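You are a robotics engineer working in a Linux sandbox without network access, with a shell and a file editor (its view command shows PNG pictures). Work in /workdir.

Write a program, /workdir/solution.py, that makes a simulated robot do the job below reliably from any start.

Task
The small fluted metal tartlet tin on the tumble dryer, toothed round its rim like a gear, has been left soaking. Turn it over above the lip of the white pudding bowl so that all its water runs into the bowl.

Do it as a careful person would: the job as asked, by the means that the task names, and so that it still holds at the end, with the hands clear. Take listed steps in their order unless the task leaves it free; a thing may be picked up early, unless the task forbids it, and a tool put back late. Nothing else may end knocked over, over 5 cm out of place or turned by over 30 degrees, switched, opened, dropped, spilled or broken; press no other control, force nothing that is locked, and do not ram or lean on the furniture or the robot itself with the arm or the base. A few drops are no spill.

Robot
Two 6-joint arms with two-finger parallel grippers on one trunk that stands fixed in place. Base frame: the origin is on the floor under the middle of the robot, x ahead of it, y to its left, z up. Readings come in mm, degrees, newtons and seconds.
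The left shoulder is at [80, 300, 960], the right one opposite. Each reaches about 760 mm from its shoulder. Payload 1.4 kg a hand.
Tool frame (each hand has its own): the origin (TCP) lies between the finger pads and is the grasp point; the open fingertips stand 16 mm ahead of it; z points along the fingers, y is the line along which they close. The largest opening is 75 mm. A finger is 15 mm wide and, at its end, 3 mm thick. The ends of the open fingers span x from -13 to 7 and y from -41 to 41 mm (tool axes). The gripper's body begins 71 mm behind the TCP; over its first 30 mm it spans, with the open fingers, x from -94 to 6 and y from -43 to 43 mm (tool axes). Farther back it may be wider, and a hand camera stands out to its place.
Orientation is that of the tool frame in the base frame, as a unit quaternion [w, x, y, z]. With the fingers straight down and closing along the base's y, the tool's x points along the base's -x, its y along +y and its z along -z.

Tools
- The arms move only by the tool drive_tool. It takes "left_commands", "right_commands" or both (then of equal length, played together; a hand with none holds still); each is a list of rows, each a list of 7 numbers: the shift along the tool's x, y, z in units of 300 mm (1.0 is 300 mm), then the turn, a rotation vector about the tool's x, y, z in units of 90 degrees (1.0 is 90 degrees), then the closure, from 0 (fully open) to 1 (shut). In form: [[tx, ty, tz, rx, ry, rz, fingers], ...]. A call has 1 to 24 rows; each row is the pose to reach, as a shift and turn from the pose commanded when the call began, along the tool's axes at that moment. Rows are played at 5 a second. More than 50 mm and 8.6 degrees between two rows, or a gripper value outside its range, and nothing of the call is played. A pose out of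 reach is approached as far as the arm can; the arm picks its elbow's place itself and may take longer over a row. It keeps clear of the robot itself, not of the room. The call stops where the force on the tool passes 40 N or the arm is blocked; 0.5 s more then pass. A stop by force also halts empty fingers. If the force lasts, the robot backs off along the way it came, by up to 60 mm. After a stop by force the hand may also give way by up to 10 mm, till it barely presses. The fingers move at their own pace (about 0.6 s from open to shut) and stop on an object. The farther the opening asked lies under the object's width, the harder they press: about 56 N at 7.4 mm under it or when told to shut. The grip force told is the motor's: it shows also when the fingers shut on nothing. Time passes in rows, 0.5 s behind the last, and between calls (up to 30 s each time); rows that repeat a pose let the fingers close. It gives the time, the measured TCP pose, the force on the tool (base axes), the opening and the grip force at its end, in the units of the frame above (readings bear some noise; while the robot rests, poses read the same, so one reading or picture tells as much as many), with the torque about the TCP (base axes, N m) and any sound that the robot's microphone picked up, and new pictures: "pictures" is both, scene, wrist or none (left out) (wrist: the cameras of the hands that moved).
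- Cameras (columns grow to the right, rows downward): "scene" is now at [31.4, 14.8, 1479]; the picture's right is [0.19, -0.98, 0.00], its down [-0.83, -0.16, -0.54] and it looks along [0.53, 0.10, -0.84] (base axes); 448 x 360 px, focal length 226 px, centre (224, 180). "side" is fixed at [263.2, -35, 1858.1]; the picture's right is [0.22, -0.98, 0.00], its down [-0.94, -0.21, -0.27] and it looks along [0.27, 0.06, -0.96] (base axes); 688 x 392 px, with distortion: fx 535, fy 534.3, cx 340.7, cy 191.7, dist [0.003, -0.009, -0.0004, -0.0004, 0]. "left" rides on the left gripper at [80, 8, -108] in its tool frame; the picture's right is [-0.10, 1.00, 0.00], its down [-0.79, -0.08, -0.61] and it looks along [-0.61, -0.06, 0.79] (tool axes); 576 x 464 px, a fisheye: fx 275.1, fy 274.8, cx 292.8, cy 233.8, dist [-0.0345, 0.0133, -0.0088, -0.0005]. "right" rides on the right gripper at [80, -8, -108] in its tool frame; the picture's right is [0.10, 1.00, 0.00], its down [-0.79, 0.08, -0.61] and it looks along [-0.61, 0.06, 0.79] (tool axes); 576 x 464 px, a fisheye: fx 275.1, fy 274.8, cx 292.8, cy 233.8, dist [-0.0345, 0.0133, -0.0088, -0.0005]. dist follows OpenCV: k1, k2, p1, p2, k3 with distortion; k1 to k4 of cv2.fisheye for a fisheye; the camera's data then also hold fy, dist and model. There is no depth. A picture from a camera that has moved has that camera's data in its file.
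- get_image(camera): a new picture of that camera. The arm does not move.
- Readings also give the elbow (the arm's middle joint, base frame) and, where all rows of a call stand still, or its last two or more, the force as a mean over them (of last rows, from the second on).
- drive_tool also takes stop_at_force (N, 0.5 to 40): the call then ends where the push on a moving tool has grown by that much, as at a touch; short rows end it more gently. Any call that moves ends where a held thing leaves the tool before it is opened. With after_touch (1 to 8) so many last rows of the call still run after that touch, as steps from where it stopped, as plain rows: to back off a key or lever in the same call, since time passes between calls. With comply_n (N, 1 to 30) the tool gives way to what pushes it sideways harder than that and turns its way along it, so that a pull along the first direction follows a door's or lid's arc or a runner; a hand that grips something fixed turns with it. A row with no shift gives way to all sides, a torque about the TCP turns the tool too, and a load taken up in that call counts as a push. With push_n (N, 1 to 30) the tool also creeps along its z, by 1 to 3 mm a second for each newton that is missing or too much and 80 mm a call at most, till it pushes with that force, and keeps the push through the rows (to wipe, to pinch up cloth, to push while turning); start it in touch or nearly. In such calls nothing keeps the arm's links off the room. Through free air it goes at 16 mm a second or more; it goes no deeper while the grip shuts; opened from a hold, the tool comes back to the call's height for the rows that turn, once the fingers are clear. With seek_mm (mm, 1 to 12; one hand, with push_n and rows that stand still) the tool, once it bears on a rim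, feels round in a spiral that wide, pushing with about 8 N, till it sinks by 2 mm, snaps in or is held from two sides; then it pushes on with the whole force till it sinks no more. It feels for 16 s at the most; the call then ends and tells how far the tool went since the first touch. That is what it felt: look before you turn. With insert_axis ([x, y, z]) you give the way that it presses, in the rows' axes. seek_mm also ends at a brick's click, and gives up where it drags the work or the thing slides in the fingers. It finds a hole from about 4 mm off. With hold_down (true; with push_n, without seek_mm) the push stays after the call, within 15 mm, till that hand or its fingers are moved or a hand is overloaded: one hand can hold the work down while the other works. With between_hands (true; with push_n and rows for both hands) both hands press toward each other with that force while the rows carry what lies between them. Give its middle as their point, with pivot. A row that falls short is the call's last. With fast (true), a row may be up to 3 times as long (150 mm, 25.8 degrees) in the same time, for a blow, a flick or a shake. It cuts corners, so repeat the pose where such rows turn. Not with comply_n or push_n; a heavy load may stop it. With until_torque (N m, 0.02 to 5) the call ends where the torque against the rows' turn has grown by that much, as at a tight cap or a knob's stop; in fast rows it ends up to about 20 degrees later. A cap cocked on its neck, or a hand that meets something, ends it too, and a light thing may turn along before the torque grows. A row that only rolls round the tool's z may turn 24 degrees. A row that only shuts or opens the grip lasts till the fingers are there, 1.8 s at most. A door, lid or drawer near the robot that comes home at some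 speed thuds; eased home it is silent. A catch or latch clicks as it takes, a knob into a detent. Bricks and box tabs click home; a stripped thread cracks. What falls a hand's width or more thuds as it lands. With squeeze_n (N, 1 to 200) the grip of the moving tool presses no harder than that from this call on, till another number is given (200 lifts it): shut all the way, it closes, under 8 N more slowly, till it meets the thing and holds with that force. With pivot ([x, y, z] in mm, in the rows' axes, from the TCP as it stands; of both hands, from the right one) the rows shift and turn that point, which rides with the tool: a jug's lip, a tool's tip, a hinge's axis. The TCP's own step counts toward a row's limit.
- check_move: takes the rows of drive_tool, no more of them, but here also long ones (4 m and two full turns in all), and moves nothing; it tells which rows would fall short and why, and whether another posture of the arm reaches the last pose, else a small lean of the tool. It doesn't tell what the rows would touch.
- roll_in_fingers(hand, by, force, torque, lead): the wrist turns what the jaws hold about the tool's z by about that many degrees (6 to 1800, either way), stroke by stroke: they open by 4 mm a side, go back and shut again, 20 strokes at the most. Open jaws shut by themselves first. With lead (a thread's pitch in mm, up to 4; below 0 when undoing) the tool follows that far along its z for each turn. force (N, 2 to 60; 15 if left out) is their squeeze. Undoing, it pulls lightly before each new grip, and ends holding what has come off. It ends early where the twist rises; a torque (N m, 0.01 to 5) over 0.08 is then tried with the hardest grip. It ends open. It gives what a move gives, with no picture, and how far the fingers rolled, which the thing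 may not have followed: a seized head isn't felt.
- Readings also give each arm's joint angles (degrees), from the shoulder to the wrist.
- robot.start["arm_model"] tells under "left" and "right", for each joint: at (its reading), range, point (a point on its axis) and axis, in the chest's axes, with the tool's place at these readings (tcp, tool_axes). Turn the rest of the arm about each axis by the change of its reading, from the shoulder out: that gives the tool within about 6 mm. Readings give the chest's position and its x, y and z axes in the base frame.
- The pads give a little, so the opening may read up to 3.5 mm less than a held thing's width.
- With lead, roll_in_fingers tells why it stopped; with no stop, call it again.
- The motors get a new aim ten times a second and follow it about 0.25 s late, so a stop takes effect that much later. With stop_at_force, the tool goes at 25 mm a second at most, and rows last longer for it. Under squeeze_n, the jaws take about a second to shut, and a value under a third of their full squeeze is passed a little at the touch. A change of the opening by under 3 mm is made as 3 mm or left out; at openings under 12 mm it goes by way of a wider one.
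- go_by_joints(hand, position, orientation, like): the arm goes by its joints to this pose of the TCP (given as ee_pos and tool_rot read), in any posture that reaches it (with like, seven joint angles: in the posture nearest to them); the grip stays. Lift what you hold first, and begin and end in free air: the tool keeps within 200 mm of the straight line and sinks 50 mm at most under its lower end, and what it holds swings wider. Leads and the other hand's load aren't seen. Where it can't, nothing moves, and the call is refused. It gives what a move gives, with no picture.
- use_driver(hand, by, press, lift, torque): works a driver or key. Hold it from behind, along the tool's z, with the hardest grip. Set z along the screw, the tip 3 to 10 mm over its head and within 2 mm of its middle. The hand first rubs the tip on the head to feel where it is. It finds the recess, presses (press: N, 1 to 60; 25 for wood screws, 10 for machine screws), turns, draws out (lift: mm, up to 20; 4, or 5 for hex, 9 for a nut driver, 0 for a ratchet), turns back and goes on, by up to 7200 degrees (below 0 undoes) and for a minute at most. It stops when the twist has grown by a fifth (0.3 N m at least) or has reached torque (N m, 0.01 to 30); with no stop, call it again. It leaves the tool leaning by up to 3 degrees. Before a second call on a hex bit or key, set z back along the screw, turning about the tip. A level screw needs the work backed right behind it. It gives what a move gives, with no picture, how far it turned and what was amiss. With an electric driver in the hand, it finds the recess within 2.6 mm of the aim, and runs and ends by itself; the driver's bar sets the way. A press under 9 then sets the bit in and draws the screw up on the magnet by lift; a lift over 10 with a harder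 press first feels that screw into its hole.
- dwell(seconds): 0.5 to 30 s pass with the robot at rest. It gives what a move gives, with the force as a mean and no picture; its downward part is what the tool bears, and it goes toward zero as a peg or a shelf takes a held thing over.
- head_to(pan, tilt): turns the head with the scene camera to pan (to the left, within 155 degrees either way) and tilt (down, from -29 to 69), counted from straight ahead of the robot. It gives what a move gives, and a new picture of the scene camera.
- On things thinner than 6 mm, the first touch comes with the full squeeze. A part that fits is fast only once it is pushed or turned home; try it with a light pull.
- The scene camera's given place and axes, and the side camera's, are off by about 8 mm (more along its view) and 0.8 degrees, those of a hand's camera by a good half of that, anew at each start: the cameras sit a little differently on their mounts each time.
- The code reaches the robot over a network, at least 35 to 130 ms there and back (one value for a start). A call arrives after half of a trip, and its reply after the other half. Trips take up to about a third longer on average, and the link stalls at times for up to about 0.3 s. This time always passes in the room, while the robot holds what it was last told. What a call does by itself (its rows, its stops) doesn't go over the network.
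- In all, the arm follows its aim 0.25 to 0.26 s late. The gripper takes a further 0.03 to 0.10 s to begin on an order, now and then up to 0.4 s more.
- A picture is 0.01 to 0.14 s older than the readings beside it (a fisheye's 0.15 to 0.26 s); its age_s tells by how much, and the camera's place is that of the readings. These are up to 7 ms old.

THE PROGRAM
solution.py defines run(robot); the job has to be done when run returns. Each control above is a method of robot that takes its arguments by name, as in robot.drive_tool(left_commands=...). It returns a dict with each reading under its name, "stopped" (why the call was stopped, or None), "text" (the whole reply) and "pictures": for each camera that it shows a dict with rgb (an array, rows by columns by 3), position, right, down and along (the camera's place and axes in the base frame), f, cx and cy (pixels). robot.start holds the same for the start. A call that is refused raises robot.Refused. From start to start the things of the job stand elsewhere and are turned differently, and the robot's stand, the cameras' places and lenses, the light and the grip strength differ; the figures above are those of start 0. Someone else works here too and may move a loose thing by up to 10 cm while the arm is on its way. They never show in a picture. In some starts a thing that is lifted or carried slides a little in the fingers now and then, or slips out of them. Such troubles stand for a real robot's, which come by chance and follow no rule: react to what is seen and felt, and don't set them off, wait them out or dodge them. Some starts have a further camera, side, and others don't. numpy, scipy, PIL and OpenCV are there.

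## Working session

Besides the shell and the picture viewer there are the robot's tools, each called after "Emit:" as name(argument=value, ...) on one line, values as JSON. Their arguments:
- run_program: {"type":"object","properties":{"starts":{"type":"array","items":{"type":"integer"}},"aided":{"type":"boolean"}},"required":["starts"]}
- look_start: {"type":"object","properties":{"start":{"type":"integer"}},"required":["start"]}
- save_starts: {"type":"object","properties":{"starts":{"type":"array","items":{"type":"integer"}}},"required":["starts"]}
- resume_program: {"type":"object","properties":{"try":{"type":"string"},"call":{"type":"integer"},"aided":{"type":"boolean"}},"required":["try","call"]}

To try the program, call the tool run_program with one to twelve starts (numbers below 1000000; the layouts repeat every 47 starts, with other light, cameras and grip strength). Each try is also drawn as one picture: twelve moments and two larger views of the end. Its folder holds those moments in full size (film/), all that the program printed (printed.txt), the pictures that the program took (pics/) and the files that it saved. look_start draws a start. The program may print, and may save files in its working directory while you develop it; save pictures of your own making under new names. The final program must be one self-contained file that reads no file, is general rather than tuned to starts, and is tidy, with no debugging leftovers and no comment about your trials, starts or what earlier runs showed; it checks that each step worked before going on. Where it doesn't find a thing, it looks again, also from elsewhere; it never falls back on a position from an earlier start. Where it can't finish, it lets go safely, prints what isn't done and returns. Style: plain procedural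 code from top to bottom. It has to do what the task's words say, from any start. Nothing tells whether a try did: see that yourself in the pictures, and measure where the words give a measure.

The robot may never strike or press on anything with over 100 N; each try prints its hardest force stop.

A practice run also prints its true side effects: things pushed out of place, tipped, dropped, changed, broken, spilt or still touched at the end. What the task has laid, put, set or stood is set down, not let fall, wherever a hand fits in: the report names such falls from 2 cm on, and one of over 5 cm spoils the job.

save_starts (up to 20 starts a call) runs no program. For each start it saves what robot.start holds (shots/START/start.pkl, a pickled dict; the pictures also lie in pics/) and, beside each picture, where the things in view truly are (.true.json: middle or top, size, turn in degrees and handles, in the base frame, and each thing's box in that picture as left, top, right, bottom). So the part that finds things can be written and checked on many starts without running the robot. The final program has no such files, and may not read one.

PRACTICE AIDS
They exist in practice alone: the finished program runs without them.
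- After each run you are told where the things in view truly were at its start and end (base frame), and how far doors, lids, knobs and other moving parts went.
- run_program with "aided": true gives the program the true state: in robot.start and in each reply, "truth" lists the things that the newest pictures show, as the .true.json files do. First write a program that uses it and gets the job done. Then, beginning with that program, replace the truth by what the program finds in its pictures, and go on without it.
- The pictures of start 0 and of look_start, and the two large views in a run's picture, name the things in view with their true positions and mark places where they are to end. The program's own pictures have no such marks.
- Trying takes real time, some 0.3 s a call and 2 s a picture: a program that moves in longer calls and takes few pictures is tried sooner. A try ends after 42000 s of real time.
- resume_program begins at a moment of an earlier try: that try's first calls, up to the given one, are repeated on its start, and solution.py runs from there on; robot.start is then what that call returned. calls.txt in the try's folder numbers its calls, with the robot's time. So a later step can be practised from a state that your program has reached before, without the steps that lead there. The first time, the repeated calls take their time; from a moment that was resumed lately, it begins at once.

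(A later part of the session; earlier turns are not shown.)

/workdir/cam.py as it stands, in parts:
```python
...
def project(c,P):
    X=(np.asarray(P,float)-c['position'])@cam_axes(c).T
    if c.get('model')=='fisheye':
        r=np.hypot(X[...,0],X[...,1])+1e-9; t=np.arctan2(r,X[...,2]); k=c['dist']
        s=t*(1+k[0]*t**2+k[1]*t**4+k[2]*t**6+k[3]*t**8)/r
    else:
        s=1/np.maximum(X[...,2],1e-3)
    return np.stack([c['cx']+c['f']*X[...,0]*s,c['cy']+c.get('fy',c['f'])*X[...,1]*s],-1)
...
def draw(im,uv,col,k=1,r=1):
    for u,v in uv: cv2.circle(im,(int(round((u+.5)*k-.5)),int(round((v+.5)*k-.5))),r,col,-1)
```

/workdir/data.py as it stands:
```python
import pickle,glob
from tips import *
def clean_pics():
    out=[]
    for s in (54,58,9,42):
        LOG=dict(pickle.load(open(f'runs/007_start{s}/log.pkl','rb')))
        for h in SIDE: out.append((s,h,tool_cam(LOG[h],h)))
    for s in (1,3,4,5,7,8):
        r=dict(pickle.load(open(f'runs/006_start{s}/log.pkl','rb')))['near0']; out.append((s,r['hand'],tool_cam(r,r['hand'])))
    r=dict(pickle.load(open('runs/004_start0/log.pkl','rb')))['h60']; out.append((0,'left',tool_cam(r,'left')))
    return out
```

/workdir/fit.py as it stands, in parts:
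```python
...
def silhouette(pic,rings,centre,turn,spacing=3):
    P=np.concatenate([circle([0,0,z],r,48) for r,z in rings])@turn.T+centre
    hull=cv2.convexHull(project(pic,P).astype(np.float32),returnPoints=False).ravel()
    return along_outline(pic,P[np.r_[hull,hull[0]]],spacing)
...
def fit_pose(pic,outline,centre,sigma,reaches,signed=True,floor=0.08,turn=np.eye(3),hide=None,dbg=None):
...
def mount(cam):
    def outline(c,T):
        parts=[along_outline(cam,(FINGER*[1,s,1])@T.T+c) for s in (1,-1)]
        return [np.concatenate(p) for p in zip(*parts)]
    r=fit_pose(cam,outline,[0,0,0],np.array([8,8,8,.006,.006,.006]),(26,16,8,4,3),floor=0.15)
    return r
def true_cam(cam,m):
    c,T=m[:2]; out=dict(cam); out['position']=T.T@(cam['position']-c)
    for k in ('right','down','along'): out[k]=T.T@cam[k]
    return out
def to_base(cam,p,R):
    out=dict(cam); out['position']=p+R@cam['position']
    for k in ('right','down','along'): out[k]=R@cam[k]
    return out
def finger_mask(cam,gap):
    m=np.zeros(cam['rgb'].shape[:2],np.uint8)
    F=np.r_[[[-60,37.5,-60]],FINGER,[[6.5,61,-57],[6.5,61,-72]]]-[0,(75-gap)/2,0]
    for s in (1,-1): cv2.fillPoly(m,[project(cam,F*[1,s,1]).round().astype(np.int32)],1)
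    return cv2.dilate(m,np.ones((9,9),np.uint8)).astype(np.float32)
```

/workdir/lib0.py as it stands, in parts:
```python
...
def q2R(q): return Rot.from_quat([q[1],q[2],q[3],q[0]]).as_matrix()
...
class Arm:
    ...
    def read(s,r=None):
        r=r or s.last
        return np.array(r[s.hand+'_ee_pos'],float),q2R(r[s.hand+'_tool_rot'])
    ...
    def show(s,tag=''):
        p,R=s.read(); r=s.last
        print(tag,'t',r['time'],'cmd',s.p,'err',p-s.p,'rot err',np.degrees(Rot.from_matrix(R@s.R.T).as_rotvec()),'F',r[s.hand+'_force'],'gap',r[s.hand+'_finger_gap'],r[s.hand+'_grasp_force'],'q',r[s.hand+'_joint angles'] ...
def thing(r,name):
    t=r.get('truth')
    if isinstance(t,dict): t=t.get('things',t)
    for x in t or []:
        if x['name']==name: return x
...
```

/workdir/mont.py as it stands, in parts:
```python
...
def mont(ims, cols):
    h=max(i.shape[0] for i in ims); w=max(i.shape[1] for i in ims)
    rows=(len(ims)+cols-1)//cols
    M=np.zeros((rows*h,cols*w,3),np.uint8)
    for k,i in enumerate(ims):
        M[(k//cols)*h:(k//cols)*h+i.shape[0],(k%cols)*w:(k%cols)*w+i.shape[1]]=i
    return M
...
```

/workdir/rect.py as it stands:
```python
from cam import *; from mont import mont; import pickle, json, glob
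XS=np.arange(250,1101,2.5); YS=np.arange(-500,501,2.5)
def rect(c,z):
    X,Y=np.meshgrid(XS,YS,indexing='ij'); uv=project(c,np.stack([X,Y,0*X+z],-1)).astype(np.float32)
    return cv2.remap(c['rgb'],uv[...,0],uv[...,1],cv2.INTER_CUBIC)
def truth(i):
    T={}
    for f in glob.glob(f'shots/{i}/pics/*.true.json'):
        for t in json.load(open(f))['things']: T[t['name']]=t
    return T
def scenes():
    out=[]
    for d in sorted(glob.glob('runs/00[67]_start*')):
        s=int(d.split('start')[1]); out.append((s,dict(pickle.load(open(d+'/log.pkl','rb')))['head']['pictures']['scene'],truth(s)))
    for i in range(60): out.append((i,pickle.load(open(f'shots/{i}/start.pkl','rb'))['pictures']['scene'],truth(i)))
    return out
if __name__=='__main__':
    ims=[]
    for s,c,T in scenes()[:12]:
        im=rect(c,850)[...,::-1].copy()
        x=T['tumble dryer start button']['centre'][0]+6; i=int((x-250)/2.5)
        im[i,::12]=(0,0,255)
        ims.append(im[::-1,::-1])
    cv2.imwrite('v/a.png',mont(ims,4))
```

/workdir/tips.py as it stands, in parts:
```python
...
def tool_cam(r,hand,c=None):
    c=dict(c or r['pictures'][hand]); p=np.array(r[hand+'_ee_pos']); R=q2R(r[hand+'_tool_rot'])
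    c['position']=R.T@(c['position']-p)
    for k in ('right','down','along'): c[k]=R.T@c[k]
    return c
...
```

View /workdir/v/a.png

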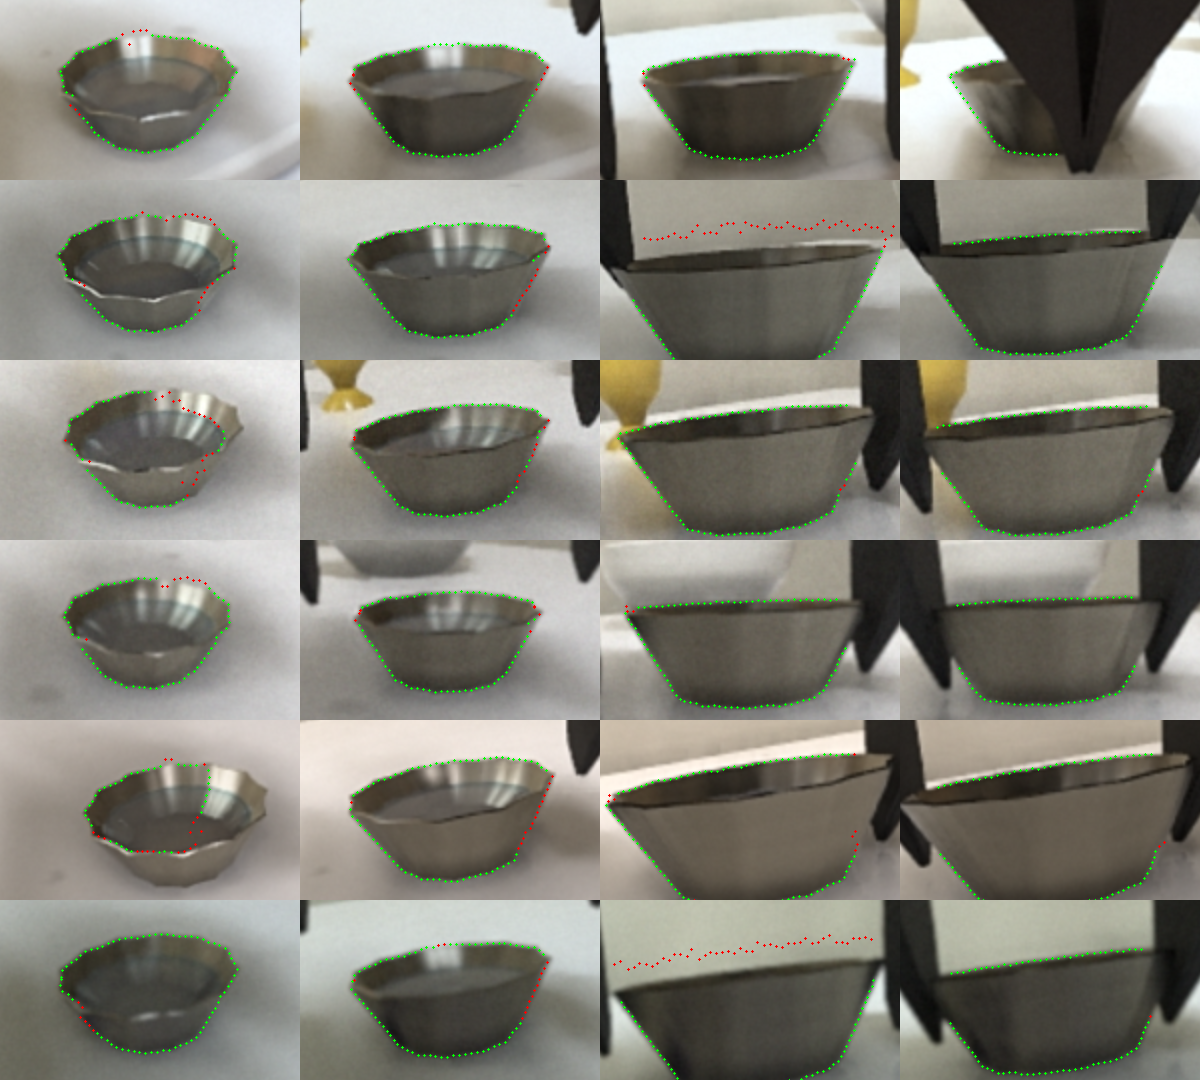

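View /workdir/v/b.png

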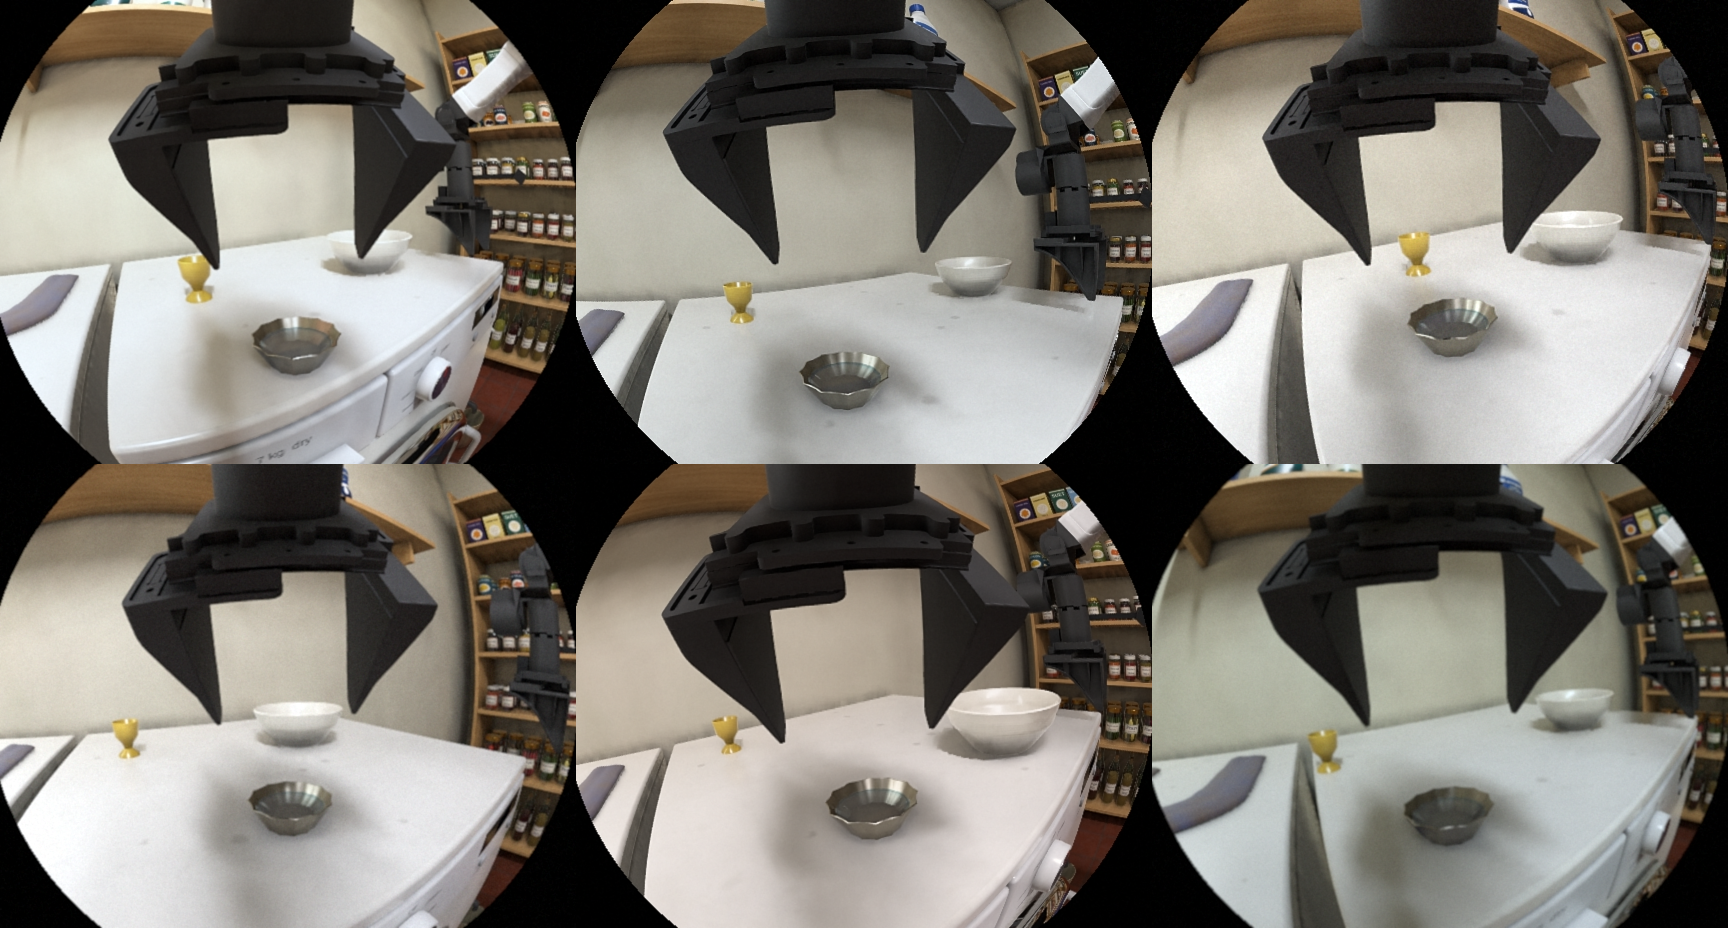

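```bash
cd /workdir; cat > t2.py <<'E'
from data import *; from fit import *; from mont import mont
ims=[]
def crop(c,P,k=4,w=300,h=170):
    im=cv2.resize(c['rgb'][...,::-1],None,fx=k,fy=k,interpolation=cv2.INTER_CUBIC); return im
for s,tag in ((7,'look0'),(7,'near0'),(4,'look0'),(5,'near0'),(3,'near0'),(7,'low0')):
    D=dict(pickle.load(open(f'runs/006_start{s}/log.pkl','rb'))); h=D['near0']['hand']
    m=mount(tool_cam(D['near0'],h)); r=D[tag]
    tc=true_cam(tool_cam(r,h),m); c=to_base(tc,np.array(r[h+'_ee_pos']),q2R(r[h+'_tool_rot']))
    B=thing(r,'pudding bowl'); lip=np.array([*B['centre'][:2],909.])
    dbg={}
    f=fit_pose(c,lambda a,b:silhouette(c,BOWL,a,b),lip,np.array([30,30,30,.08,.08,1e-3]),(16,10,5,3,3),signed=False,floor=.03,hide=finger_mask(tc,75),dbg=dbg)
    print(s,tag,f[0]-lip,f[2:])
    k=4; im=crop(c,0)
    P,_=silhouette(c,BOWL,f[0],f[1]); draw(im,project(c,P),(0,0,255),k,1)
    u,v=(project(c,f[0]-[0,0,25])*k).astype(int); ims.append(np.pad(im,((400,400),(400,400),(0,0)))[v+400-200:v+400+200,u+400-300:u+400+300][::-1,::-1])
cv2.imwrite('v/a.png',mont(ims,3))
E
python t2.py
```

```text
7 look0 [ 26.3 -34.3   6.4] (np.float64(0.6067415730337079), np.float64(0.9888888888888889))
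7 near0 [ 4.5 23.6 24.8] (np.float64(0.7974683544303798), np.float64(0.6929824561403509))
4 look0 [-25.8  53.1  41.9] (np.float64(0.8529411764705882), np.float64(0.7083333333333334))
5 near0 [-69.7  69.2  13.1] (np.float64(0.765625), np.float64(0.6597938144329897))
3 near0 [-40.  -10.6  18.4] (np.float64(0.6896551724137931), np.float64(0.46774193548387094))
7 low0 [-5.  21.8 26.1] (np.float64(0.7794117647058824), np.float64(0.591304347826087))
```

View /workdir/v/a.png

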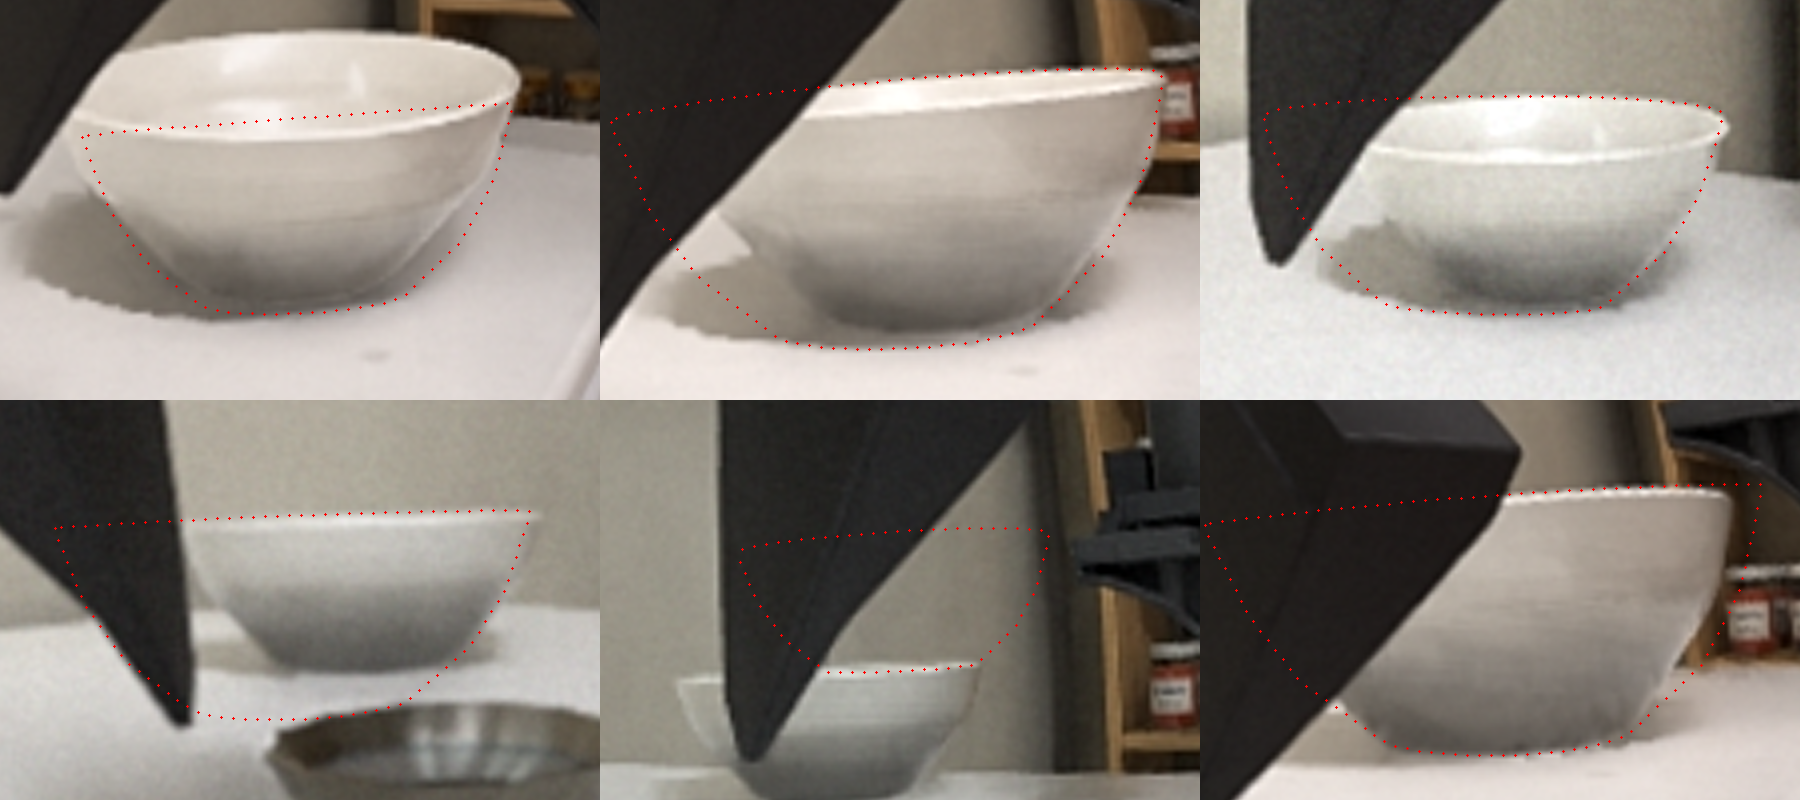

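```bash
cd /workdir
cat > t3.py <<'E'
from rect import *
ims=[]
for s,c,T in scenes()[:40]:
    im=rect(c,850).astype(np.float32); g=np.log(im.mean(2)+10)
    fx=T['tumble dryer start button']['centre'][0]+6; ly=T['tumble dryer start button']['centre'][1]
    j=(YS>-200)&(YS<100); prof=np.median(g[:,j],1); i=int((fx-250)/2.5)
    k=(XS>fx+60)&(XS<fx+450); p2=np.median(g[k],0)
    d=prof[2:]-prof[:-2]
    print(s,fx,ly,'gap',YS[np.argmin(np.where((YS>100)&(YS<400),p2,9))],np.round(100*(prof[i-16:i+12:2]-prof[i+20])).astype(int))
E
python t3.py
```

```text
1 350.0 -285.0 gap 385.0 [-31 -29 -25 -27 -24 -25 -21  -7 -20  -9   1   1   0   0]
3 350.0 -335.0 gap 337.5 [-35 -42 -36 -22 -25 -32   3   0   1   1   1   1   1   1]
4 400.0 -335.0 gap 382.5 [-35 -33 -35 -34 -25 -20 -30 -18   3   2   0   0   0   0]
5 450.0 -235.0 gap 337.5 [-34 -34 -38 -34 -23 -16 -31 -25  -1   4   1   1   1   1]
7 400.0 -285.0 gap 377.5 [-38 -35 -34 -32 -32 -32 -26 -11 -24 -21  -1   0   0   0]
8 400.0 -335.0 gap 397.5 [-32 -31 -32 -33 -25 -13 -26 -16  11   2  -1   0   1   1]
42 400.0 -335.0 gap 215.0 [-34 -35 -38 -33 -20 -30 -29   1   1   1   1   1   1   1]
54 400.0 -285.0 gap 352.5 [-29 -30 -22 -11 -23 -14  10   3   0   1   1   1   1   1]
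58 350.0 -335.0 gap 302.5 [-29 -31 -34 -21 -19 -30   2   7   4   5   4   4   4   3]
9 350.0 -285.0 gap 375.0 [-36 -35 -35 -35 -30 -19 -32 -14  12   0   0   1   1   0]
0 400.0 -335.0 gap 375.0 [-30 -29 -35 -33 -21 -23 -27 -13   9   0   2   2   2   2]
1 350.0 -285.0 gap 387.5 [-32 -28 -26 -26 -25 -25 -22  -7 -18 -11   1   0   0   0]
2 400.0 -335.0 gap 397.5 [-51 -38 -36 -35 -33 -37 -32 -23 -20 -32 -17   5   0   0]
3 350.0 -335.0 gap 337.5 [-35 -39 -38 -30 -17 -38  -8   2   0   0   0   0   1   0]
4 400.0 -335.0 gap 392.5 [-32 -33 -34 -35 -26 -15 -26 -22   1   2   0   0   0   0]
5 450.0 -235.0 gap 337.5 [-35 -40 -35 -29 -14 -26 -31 -10   6   1   1   1   1   1]
6 350.0 -285.0 gap 395.0 [-29 -25 -26 -24 -24 -20  -6 -12 -16  20  14   8   8   8]
7 400.0 -285.0 gap 377.5 [-36 -33 -32 -31 -32 -32 -27 -12 -26 -25  -2   0   0   0]
8 400.0 -335.0 gap 397.5 [-33 -31 -35 -37 -28 -19 -30 -17  11   0   0   1   1   1]
9 350.0 -285.0 gap 395.0 [-39 -38 -35 -36 -34 -22 -18 -24   8   2   0   1   1   1]Traceback (most recent call last):
  File "/workdir/t3.py", line 5, in <module>
    fx=T['tumble dryer start button']['centre'][0]+6; ly=T['tumble dryer start button']['centre'][1]
       ~^^^^^^^^^^^^^^^^^^^^^^^^^^^^^
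KeyError: 'tumble dryer start button'
```

```bash
cd /workdir; cat > p1_geom.py <<'E'
"""Empty the tartlet tin into the pudding bowl and stand it back on the dryer.

Lengths are in mm and angles in degrees. A pose is a pair (position, rotation matrix).
"""
import cv2
import numpy as np
from scipy.optimize import least_squares
from scipy.spatial.transform import Rotation

SIDE = {"left": 1, "right": -1}
UP = np.array([0.0, 0.0, 1.0])
TOP = 850.0
TIN_RADIUS, TIN_FOOT, TIN_HEIGHT = 32.2, 19.5, 25.0
BOWL_RADIUS, BOWL_HEIGHT = 73.0, 59.0
CLUTTER_HEIGHT = 60.0
RIM_LEVEL = TOP + TIN_HEIGHT
LIP_LEVEL = TOP + BOWL_HEIGHT


# ---------------------------------------------------------------- geometry

def turn(vector):
    """Rotation matrix of a rotation vector given in degrees."""
    return Rotation.from_rotvec(np.radians(vector)).as_matrix()


def turn_between(start, end):
    """Rotation vector (degrees, base axes) that leads from one orientation to another."""
    return np.degrees(Rotation.from_matrix(end @ start.T).as_rotvec())


def heading(yaw):
    return np.array([np.cos(np.radians(yaw)), np.sin(np.radians(yaw)), 0.0])


def hand_axes(yaw, pitch, roll=0.0):
    """Tool axes with the fingers `pitch` below the level; at no roll the camera hangs underneath."""
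    return turn([0, 0, yaw]) @ turn([0, pitch + 90, 0]) @ turn([0, 0, roll])


def ring(radius, height=0.0, count=48):
    angles = np.arange(count) * 2 * np.pi / count
    return np.stack([radius * np.cos(angles), radius * np.sin(angles), np.full(count, height)], 1)


def grid(xs, ys, zs):
    return np.stack(np.meshgrid(xs, ys, zs, indexing="ij"), -1).reshape(-1, 3).astype(float)

E
cat > p2_see.py <<'E'

# ---------------------------------------------------------------- pictures

def project(camera, points):
    """Pixels at which points appear."""
    axes = np.array([camera["right"], camera["down"], camera["along"]], float)
    seen = (np.asarray(points, float) - camera["position"]) @ axes.T
    if camera.get("model") == "fisheye":
        radius = np.hypot(seen[..., 0], seen[..., 1]) + 1e-9
        angle = np.arctan2(radius, seen[..., 2])
        scale = angle * np.polyval([*camera["dist"][::-1], 1], angle ** 2) / radius
    else:
        scale = 1 / np.maximum(seen[..., 2], 1e-3)
    return np.stack([camera["cx"] + camera["f"] * seen[..., 0] * scale,
                     camera["cy"] + camera.get("fy", camera["f"]) * seen[..., 1] * scale], -1)


def sample(image, pixels):
    """Image values at a two-dimensional array of pixels."""
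    pixels = pixels.astype(np.float32)
    return np.concatenate([cv2.remap(image, part[..., 0], part[..., 1], cv2.INTER_LINEAR, borderMode=cv2.BORDER_REPLICATE)
                           for part in np.array_split(pixels, len(pixels) // 30000 + 1)])


def log_colours(camera, blur):
    return cv2.GaussianBlur(np.log(camera["rgb"].astype(np.float32) + 25), (0, 0), blur)


def outline_scores(camera, outlines, blur, floor, hidden=None):
    """How well each closed outline (an array of outlines by points by 3) follows edges in the picture, 0 to 1."""
    light = log_colours(camera, blur).mean(2)
    slope = np.dstack([cv2.Sobel(light, cv2.CV_32F, 1, 0), cv2.Sobel(light, cv2.CV_32F, 0, 1)]) / 8
    pixels = project(camera, outlines)
    tangent = np.roll(pixels, -1, 1) - np.roll(pixels, 1, 1)
    length = np.linalg.norm(tangent, axis=2) + 1e-9
    found = sample(slope, pixels)
    across = (found[..., 0] * tangent[..., 1] - found[..., 1] * tangent[..., 0]) / length
    match = across ** 2 / ((found ** 2).sum(2) + floor ** 2)
    inside = ((pixels > 2) & (pixels < np.array(light.shape[::-1]) - 3)).all(2)
    if hidden is not None:
        inside &= sample(hidden, pixels) < 0.5
    return (match * length * inside).sum(1) / np.maximum((length * inside).sum(1), 0.75 * length.sum(1))
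E
cat > t4.py <<'E'
exec(open('p1_geom.py').read()); exec(open('p2_see.py').read())
from rect import scenes
import time
np.set_printoptions(precision=2,suppress=True)
for s,c,T in scenes():
    t=time.time()
    C=grid(np.arange(330,960,4),np.arange(-420,320,4),[LIP_LEVEL])
    sc=outline_scores(c,C[:,None]+ring(BOWL_RADIUS,0,40),0.7,0.012)
    k=sc.argmax(); far=np.linalg.norm(C-C[k],axis=1)>40
    b=T.get('pudding bowl')
    print(s,C[k,:2]-b['centre'][:2] if b else None,'%.2f %.2f'%(sc[k],sc[far].max()),end=' | ')
print(time.time()-t)
E
python t4.py
```

```text
1 [11.  5.] 0.78 0.67 | 3 [-12.  24.] 0.85 0.69 | 4 [-5. -1.] 0.81 0.75 | 5 [ 1. 13.] 0.84 0.63 | 7 [12.  0.] 0.80 0.65 | 8 [-2.  9.] 0.77 0.65 | 42 [-27.  12.] 0.85 0.60 | 54 [-12.  -8.] 0.82 0.57 | 58 [ -3. -15.] 0.88 0.58 | 9 [-6.  9.] 0.87 0.65 | 0 [-12.   2.] 0.81 0.67 | 1 [11.  5.] 0.73 0.66 | 2 [ 18. -13.] 0.86 0.72 | 3 [-12.  24.] 0.82 0.63 | 4 [-5. -1.] 0.85 0.71 | 5 [-3. 17.] 0.83 0.61 | 6 [12.  4.] 0.78 0.66 | 7 [12.  0.] 0.82 0.66 | 8 [-2.  9.] 0.82 0.69 | 9 [10.  5.] 0.87 0.66 | 10 [ 1. -1.] 0.86 0.69 | 11 [-11.  21.] 0.71 0.67 | 12 [-8.  3.] 0.74 0.62 | 13 [7. 5.] 0.84 0.68 | 14 [10. -5.] 0.83 0.71 | 15 [-13.  -5.] 0.73 0.66 | 16 [-11. -10.] 0.81 0.64 | 17 [ 1. -4.] 0.82 0.64 | 18 [6. 2.] 0.86 0.65 | 19 [  1. -12.] 0.80 0.68 | 20 [-102.  544.] 0.71 0.70 | 21 [13. -6.] 0.85 0.72 | 22 [-42.  -6.] 0.79 0.68 | 23 [12. -2.] 0.84 0.71 | 24 [-3.  8.] 0.78 0.67 | 25 [-25.  22.] 0.82 0.72 | 26 [11. 11.] 0.84 0.67 | 27 [-96. 448.] 0.70 0.65 | 28 [18.  5.] 0.83 0.66 | 29 [ 8. -1.] 0.85 0.66 | 30 [1. 3.] 0.77 0.68 | 31 [ 7. -1.] 0.87 0.62 | 32 [ 0. -5.] 0.84 0.67 | 33 [ 3. 13.] 0.78 0.64 | 34 [-12.  12.] 0.82 0.66 | 35 [-9.  2.] 0.80 0.66 | 36 [3. 2.] 0.85 0.65 | 37 [-1. -5.] 0.68 0.63 | 38 [19.  8.] 0.81 0.64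 | 39 [21.  0.] 0.84 0.64 | 40 [-9. -7.] 0.84 0.64 | 41 [11. 15.] 0.73 0.60 | 42 [-27.  12.] 0.89 0.67 | 43 [ 7. 18.] 0.85 0.72 | 44 [7. 4.] 0.76 0.64 | 45 [ 3. -5.] 0.82 0.71 | 46 [  5. -12.] 0.85 0.73 | 47 [ 8. 18.] 0.83 0.71 | 48 [ 7. -7.] 0.76 0.64 | 49 [-10.  -5.] 0.80 0.74 | 50 [-4.  4.] 0.79 0.71 | 51 [-13.   3.] 0.81 0.65 | 52 [17. -3.] 0.86 0.68 | 53 [-12.   0.] 0.80 0.67 | 54 [-12.  -8.] 0.84 0.69 | 55 [  6. -19.] 0.85 0.70 | 56 [-30. -11.] 0.80 0.64 | 57 [-19.  -1.] 0.84 0.67 | 58 [-7. -7.] 0.77 0.72 | 59 [12. -1.] 0.76 0.63 | 0.14525437355041504
```

```bash
cd /workdir; cat > p2b_scene.py <<'E'


# ---------------------------------------------------------------- survey with the head camera

CELL = 4.0
MAP_X = np.arange(260.0, 1060.0, CELL)
MAP_Y = np.arange(-520.0, 420.0, CELL)


def plan_view(camera, level):
    """Lightness and colourfulness of the picture, laid out on a level plane."""
    cells = grid(MAP_X, MAP_Y, [level]).reshape(len(MAP_X), len(MAP_Y), 3)
    colours = sample(log_colours(camera, 0.5), project(camera, cells))
    light = colours.mean(2)
    tint = colours - light[..., None]
    usual = np.median(tint[light > np.percentile(light, 70)], 0)
    return light, np.linalg.norm(tint - usual, axis=2)


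def band_mean(image, inner, outer):
    """Mean of a map over a ring round each cell."""
    steps = np.arange(-round(outer / CELL), round(outer / CELL) + 1) * CELL
    radius = np.hypot(*np.meshgrid(steps, steps))
    kernel = ((radius >= inner) & (radius <= outer)).astype(np.float32)
    return cv2.filter2D(image.astype(np.float32), -1, kernel / kernel.sum(), borderType=cv2.BORDER_REPLICATE)


def spot_bowl(camera):
    """Middle of the bowl's lip: a ring of the right size that is white inside. None if there is none."""
    light, colour = plan_view(camera, LIP_LEVEL)
    white = band_mean((light > np.percentile(light, 75) - 0.25) & (colour < 0.15), 0, BOWL_RADIUS - 10) > 0.85
    places = grid(MAP_X, MAP_Y, [LIP_LEVEL])[white.ravel()]
    if not len(places):
        return None
    scores = outline_scores(camera, places[:, None] + ring(BOWL_RADIUS), 0.7, 0.012)
    return places[scores.argmax()] if scores.max() > 0.7 else None


def extent(profile, start):
    """First and last index of the even, bright stretch of a profile that holds `start`."""
    ends = []
    for way in (-1, 1):
        index, recent = start, [profile[start]]
        while 0 < index < len(profile) - 1 and profile[index + way] > np.median(recent[-12:]) - 0.09:
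            index += way
            recent.append(profile[index])
        ends.append(index)
    return ends


def spot_top(light, bowl):
    """Rows and columns of the map that the dryer's top covers; the bowl stands on it."""
    free = np.where(np.hypot(*np.meshgrid(MAP_X - bowl[0], MAP_Y - bowl[1], indexing="ij")) > 1.3 * BOWL_RADIUS, light, np.nan)
    row, column = np.searchsorted(MAP_X, bowl[0]), np.searchsorted(MAP_Y, bowl[1])
    near = slice(max(column - 15, 0), column + 70)
    front, back = extent(np.nanmedian(free[:, near], 1), row)
    right, left = extent(np.nanmedian(free[front:back + 1], 0), column + 15)
    return front, back, right, left


def survey(camera):
    """Where the tin, the bowl, the top's edges and other things are. None if the tin or the bowl doesn't show."""
    bowl = spot_bowl(camera)
    if bowl is None:
        return None
    light, colour = plan_view(camera, TOP)
    front, back, right, left = spot_top(light, bowl)
    on_top = np.zeros(light.shape, bool)
    on_top[front:back + 1, right:left + 1] = True
    white = np.median(light[on_top])
    rim_light, rim_colour = plan_view(camera, RIM_LEVEL - 4)
    dark = (rim_light < white - 0.4) & (rim_colour < 0.25)
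    likeness = (band_mean(dark, 0, TIN_RADIUS - 4) - band_mean(dark, TIN_RADIUS + 3, TIN_RADIUS + 18)) * on_top
    if likeness.max() < 0.4:
        return None
    tin = grid(MAP_X, MAP_Y, [RIM_LEVEL])[likeness.argmax()]
    cells = grid(MAP_X, MAP_Y, [TOP])
    inner = cv2.erode(on_top.astype(np.uint8), np.ones((3, 3), np.uint8))
    other = ((colour > 0.3) | (light < white - 0.7)) & (inner > 0)
    other = cv2.morphologyEx(other.astype(np.uint8), cv2.MORPH_OPEN, np.ones((3, 3), np.uint8)).ravel() > 0
    other &= np.hypot(*(cells - tin).T[:2]) > TIN_RADIUS + 22
    return {"tin": tin, "bowl": bowl, "clutter": cells[other],
            "corner": np.array([MAP_X[front], MAP_Y[left], TOP]), "debug": (likeness, on_top, other, MAP_X[back], MAP_Y[right])}
E
cat > t4.py <<'E'
exec(open('p1_geom.py').read()); exec(open('p2_see.py').read()); exec(open('p2b_scene.py').read())
from rect import scenes; from mont import mont
import time
np.set_printoptions(precision=0,suppress=True)
ims=[]
for s,c,T in scenes():
    w=survey(c)
    if w is None: print(s,'NONE'); continue
    lk,on,ot,back,right=w['debug']; far=np.hypot(*(grid(MAP_X,MAP_Y,[0])-w['tin']).T[:2])>50
    b=T.get('tumble dryer start button'); cor=np.array(b['centre'][:2])+[6,535] if b else np.nan
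    t=T.get('tartlet tin'); 
    print(s,'tin',w['tin'][:2]-t['centre'][:2] if t else None,'%.2f %.2f'%(lk.max(),lk.ravel()[far].max()),'cor',w['corner'][:2]-cor,'size',back-w['corner'][0],w['corner'][1]-right)
    im=sample(c['rgb'],project(c,grid(MAP_X,MAP_Y,[TOP]).reshape(len(MAP_X),-1,3)))[...,::-1].copy()
    im[~on]//=2; im[ot.reshape(on.shape)]=(0,0,255); ims.append(im[::-1,::-1])
cv2.imwrite('v/a.png',mont(ims[:42],7))
E
python t4.py
```

```text
1 tin [9. 4.] 0.93 0.46 cor [  6. -10.] size 572.0 556.0
3 tin [-9. 21.] 0.96 0.43 cor [-10.  36.] size 560.0 588.0
4 tin [-1. -1.] 0.91 0.49 cor [0. 8.] size 552.0 572.0
5 tin [-3. 13.] 0.97 0.28 cor [ -2. -68.] size 564.0 488.0
7 tin [16.  4.] 0.94 0.48 cor [12. 22.] size 584.0 596.0
8 tin [-1.  4.] 0.91 0.46 cor [-4. 20.] size 572.0 576.0
42 tin [-19. -14.] 0.72 0.45 cor [-8.  4.] size 536.0 564.0
54 tin [-12. -12.] 0.90 0.46 cor [-12.  -2.] size 552.0 580.0
58 tin [-12. -13.] 0.93 0.40 cor [-6.  0.] size 552.0 588.0
9 tin [-7.  8.] 0.83 0.39 cor [-2. 18.] size 556.0 584.0
0 tin [-17.  -6.] 0.82 0.31 cor [-4.  8.] size 144.0 468.0
1 tin [9. 4.] 0.91 0.49 cor [  6. -10.] size 572.0 556.0
2 tin [ 13. -15.] 0.93 0.52 cor [16.  4.] size 568.0 588.0
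3 tin [-9. 17.] 0.97 0.41 cor [-10.  36.] size 564.0 588.0
4 tin [-1. -1.] 0.91 0.49 cor [0. 8.] size 552.0 576.0
5 tin [-3. 13.] 0.95 0.47 cor [-2. 28.] size 556.0 580.0
6 tin [ 149. -205.] 0.49 0.32 cor [ 86. -22.] size 480.0 544.0
7 tin [16.  4.] 0.94 0.47 cor [12. 18.] size 584.0 596.0
8 tin [-1.  4.] 0.90 0.48 cor [ 0. 20.] size 568.0 576.0
9 tin [-3.  8.] 0.88 0.47 cor [ -2. -22.] size 564.0 548.0
10 tin [0. 1.] 0.86 0.47 cor [nan nan] size 564.0 540.0
11 tin [-16.  11.] 0.91 0.52 cor [-10.  28.] size 556.0 572.0
12 NONE
13 tin [3. 4.] 0.90 0.49 cor [ 4. 18.] size 568.0 584.0
14 tin [8. 0.] 0.87 0.47 cor [ 4. 12.] size 572.0 584.0
15 tin [-6. -9.] 0.84 0.31 cor [ -2. -96.] size 548.0 472.0
16 tin [-17. -16.] 0.88 0.48 cor [-10. -42.] size 552.0 540.0
17 tin [-2. -2.] 0.86 0.49 cor [ -6. -18.] size 580.0 560.0
18 tin [2. 8.] 0.87 0.45 cor [ -2. -22.] size 576.0 552.0
19 tin [-1. -8.] 0.85 0.34 cor [  0. -56.] size 572.0 528.0
20 NONE
21 tin [18. -2.] 0.60 0.49 cor [  4. -26.] size 596.0 568.0
22 tin [-34. -14.] 0.95 0.49 cor [-30. -22.] size 532.0 548.0
23 tin [9. 1.] 0.89 0.48 cor [10. 12.] size 568.0 584.0
24 NONE
25 tin [-26.  14.] 0.94 0.52 cor [-20.  28.] size 548.0 544.0
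26 tin [428. 139.] 0.46 0.39 cor [122.  26.] size 460.0 588.0
27 NONE
28 tin [-4. -3.] 0.53 0.32 cor [ 8. 20.] size 216.0 480.0
29 tin [1. 1.] 0.94 0.52 cor [ 0. 16.] size 572.0 588.0
30 tin [0. 1.] 0.85 0.29 cor [  -2. -100.] size 564.0 464.0
31 tin [7. 1.] 0.85 0.45 cor [ 2. 16.] size 568.0 588.0
32 tin [-2. -5.] 0.88 0.48 cor [-6.  6.] size 560.0 584.0
33 tin [ 4. 13.] 0.86 0.50 cor [-2. 30.] size 568.0 584.0
34 tin [-8. 13.] 0.88 0.49 cor [-10.  24.] size 564.0 584.0
35 tin [-3. -3.] 0.93 0.43 cor [ -2. -22.] size 560.0 548.0
36 tin [-4.  5.] 0.85 0.43 cor [ -4. -18.] size 564.0 548.0
37 NONE
38 tin [ 7. 11.] 0.91 0.51 cor [ 4. 30.] size 580.0 596.0
39 tin [19.  7.] 0.95 0.48 cor [ 14. -34.] size 576.0 536.0
40 tin [-7. -7.] 0.89 0.48 cor [-4.  2.] size 548.0 576.0
41 tin [10. 21.] 0.94 0.44 cor [ 8. 42.] size 576.0 592.0
42 tin [-19. -14.] 0.68 0.51 cor [-8.  4.] size 540.0 532.0
43 tin [ 1. 12.] 0.88 0.48 cor [ 8. 24.] size 560.0 556.0
44 tin [10. 12.] 0.89 0.49 cor [ 8. 30.] size 576.0 596.0
45 tin [-1. -4.] 0.96 0.49 cor [0. 6.] size 564.0 584.0
46 tin [  4. -10.] 0.95 0.48 cor [2. 4.] size 572.0 568.0
47 tin [-1. 18.] 0.89 0.50 cor [ 0. 36.] size 572.0 584.0
48 tin [ 5. -4.] 0.89 0.43 cor [  6. -26.] size 568.0 552.0
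49 tin [-19. -11.] 0.85 0.49 cor [-8.  0.] size 548.0 576.0
50 tin [-1.  1.] 0.90 0.49 cor [-6. 16.] size 576.0 588.0
51 tin [-5. -1.] 0.91 0.48 cor [-8. 12.] size 560.0 580.0
52 tin [9. 1.] 0.99 0.43 cor [ 6. 16.] size 572.0 592.0
53 tin [-11.   3.] 0.87 0.48 cor [-14. -34.] size 560.0 536.0
54 tin [-12.  -8.] 0.90 0.48 cor [-12.  -2.] size 552.0 576.0
55 tin [ -5. -12.] 0.93 0.48 cor [-4.  4.] size 576.0 592.0
56 tin [-27. -20.] 0.87 0.51 cor [-14. -38.] size 548.0 544.0
57 tin [-12.  -3.] 0.97 0.48 cor [nan nan] size 556.0 536.0
58 tin [-12.  -5.] 0.93 0.51 cor [-10.   4.] size 548.0 576.0
59 tin [7. 2.] 0.92 0.54 cor [ 10. -22.] size 568.0 548.0
```

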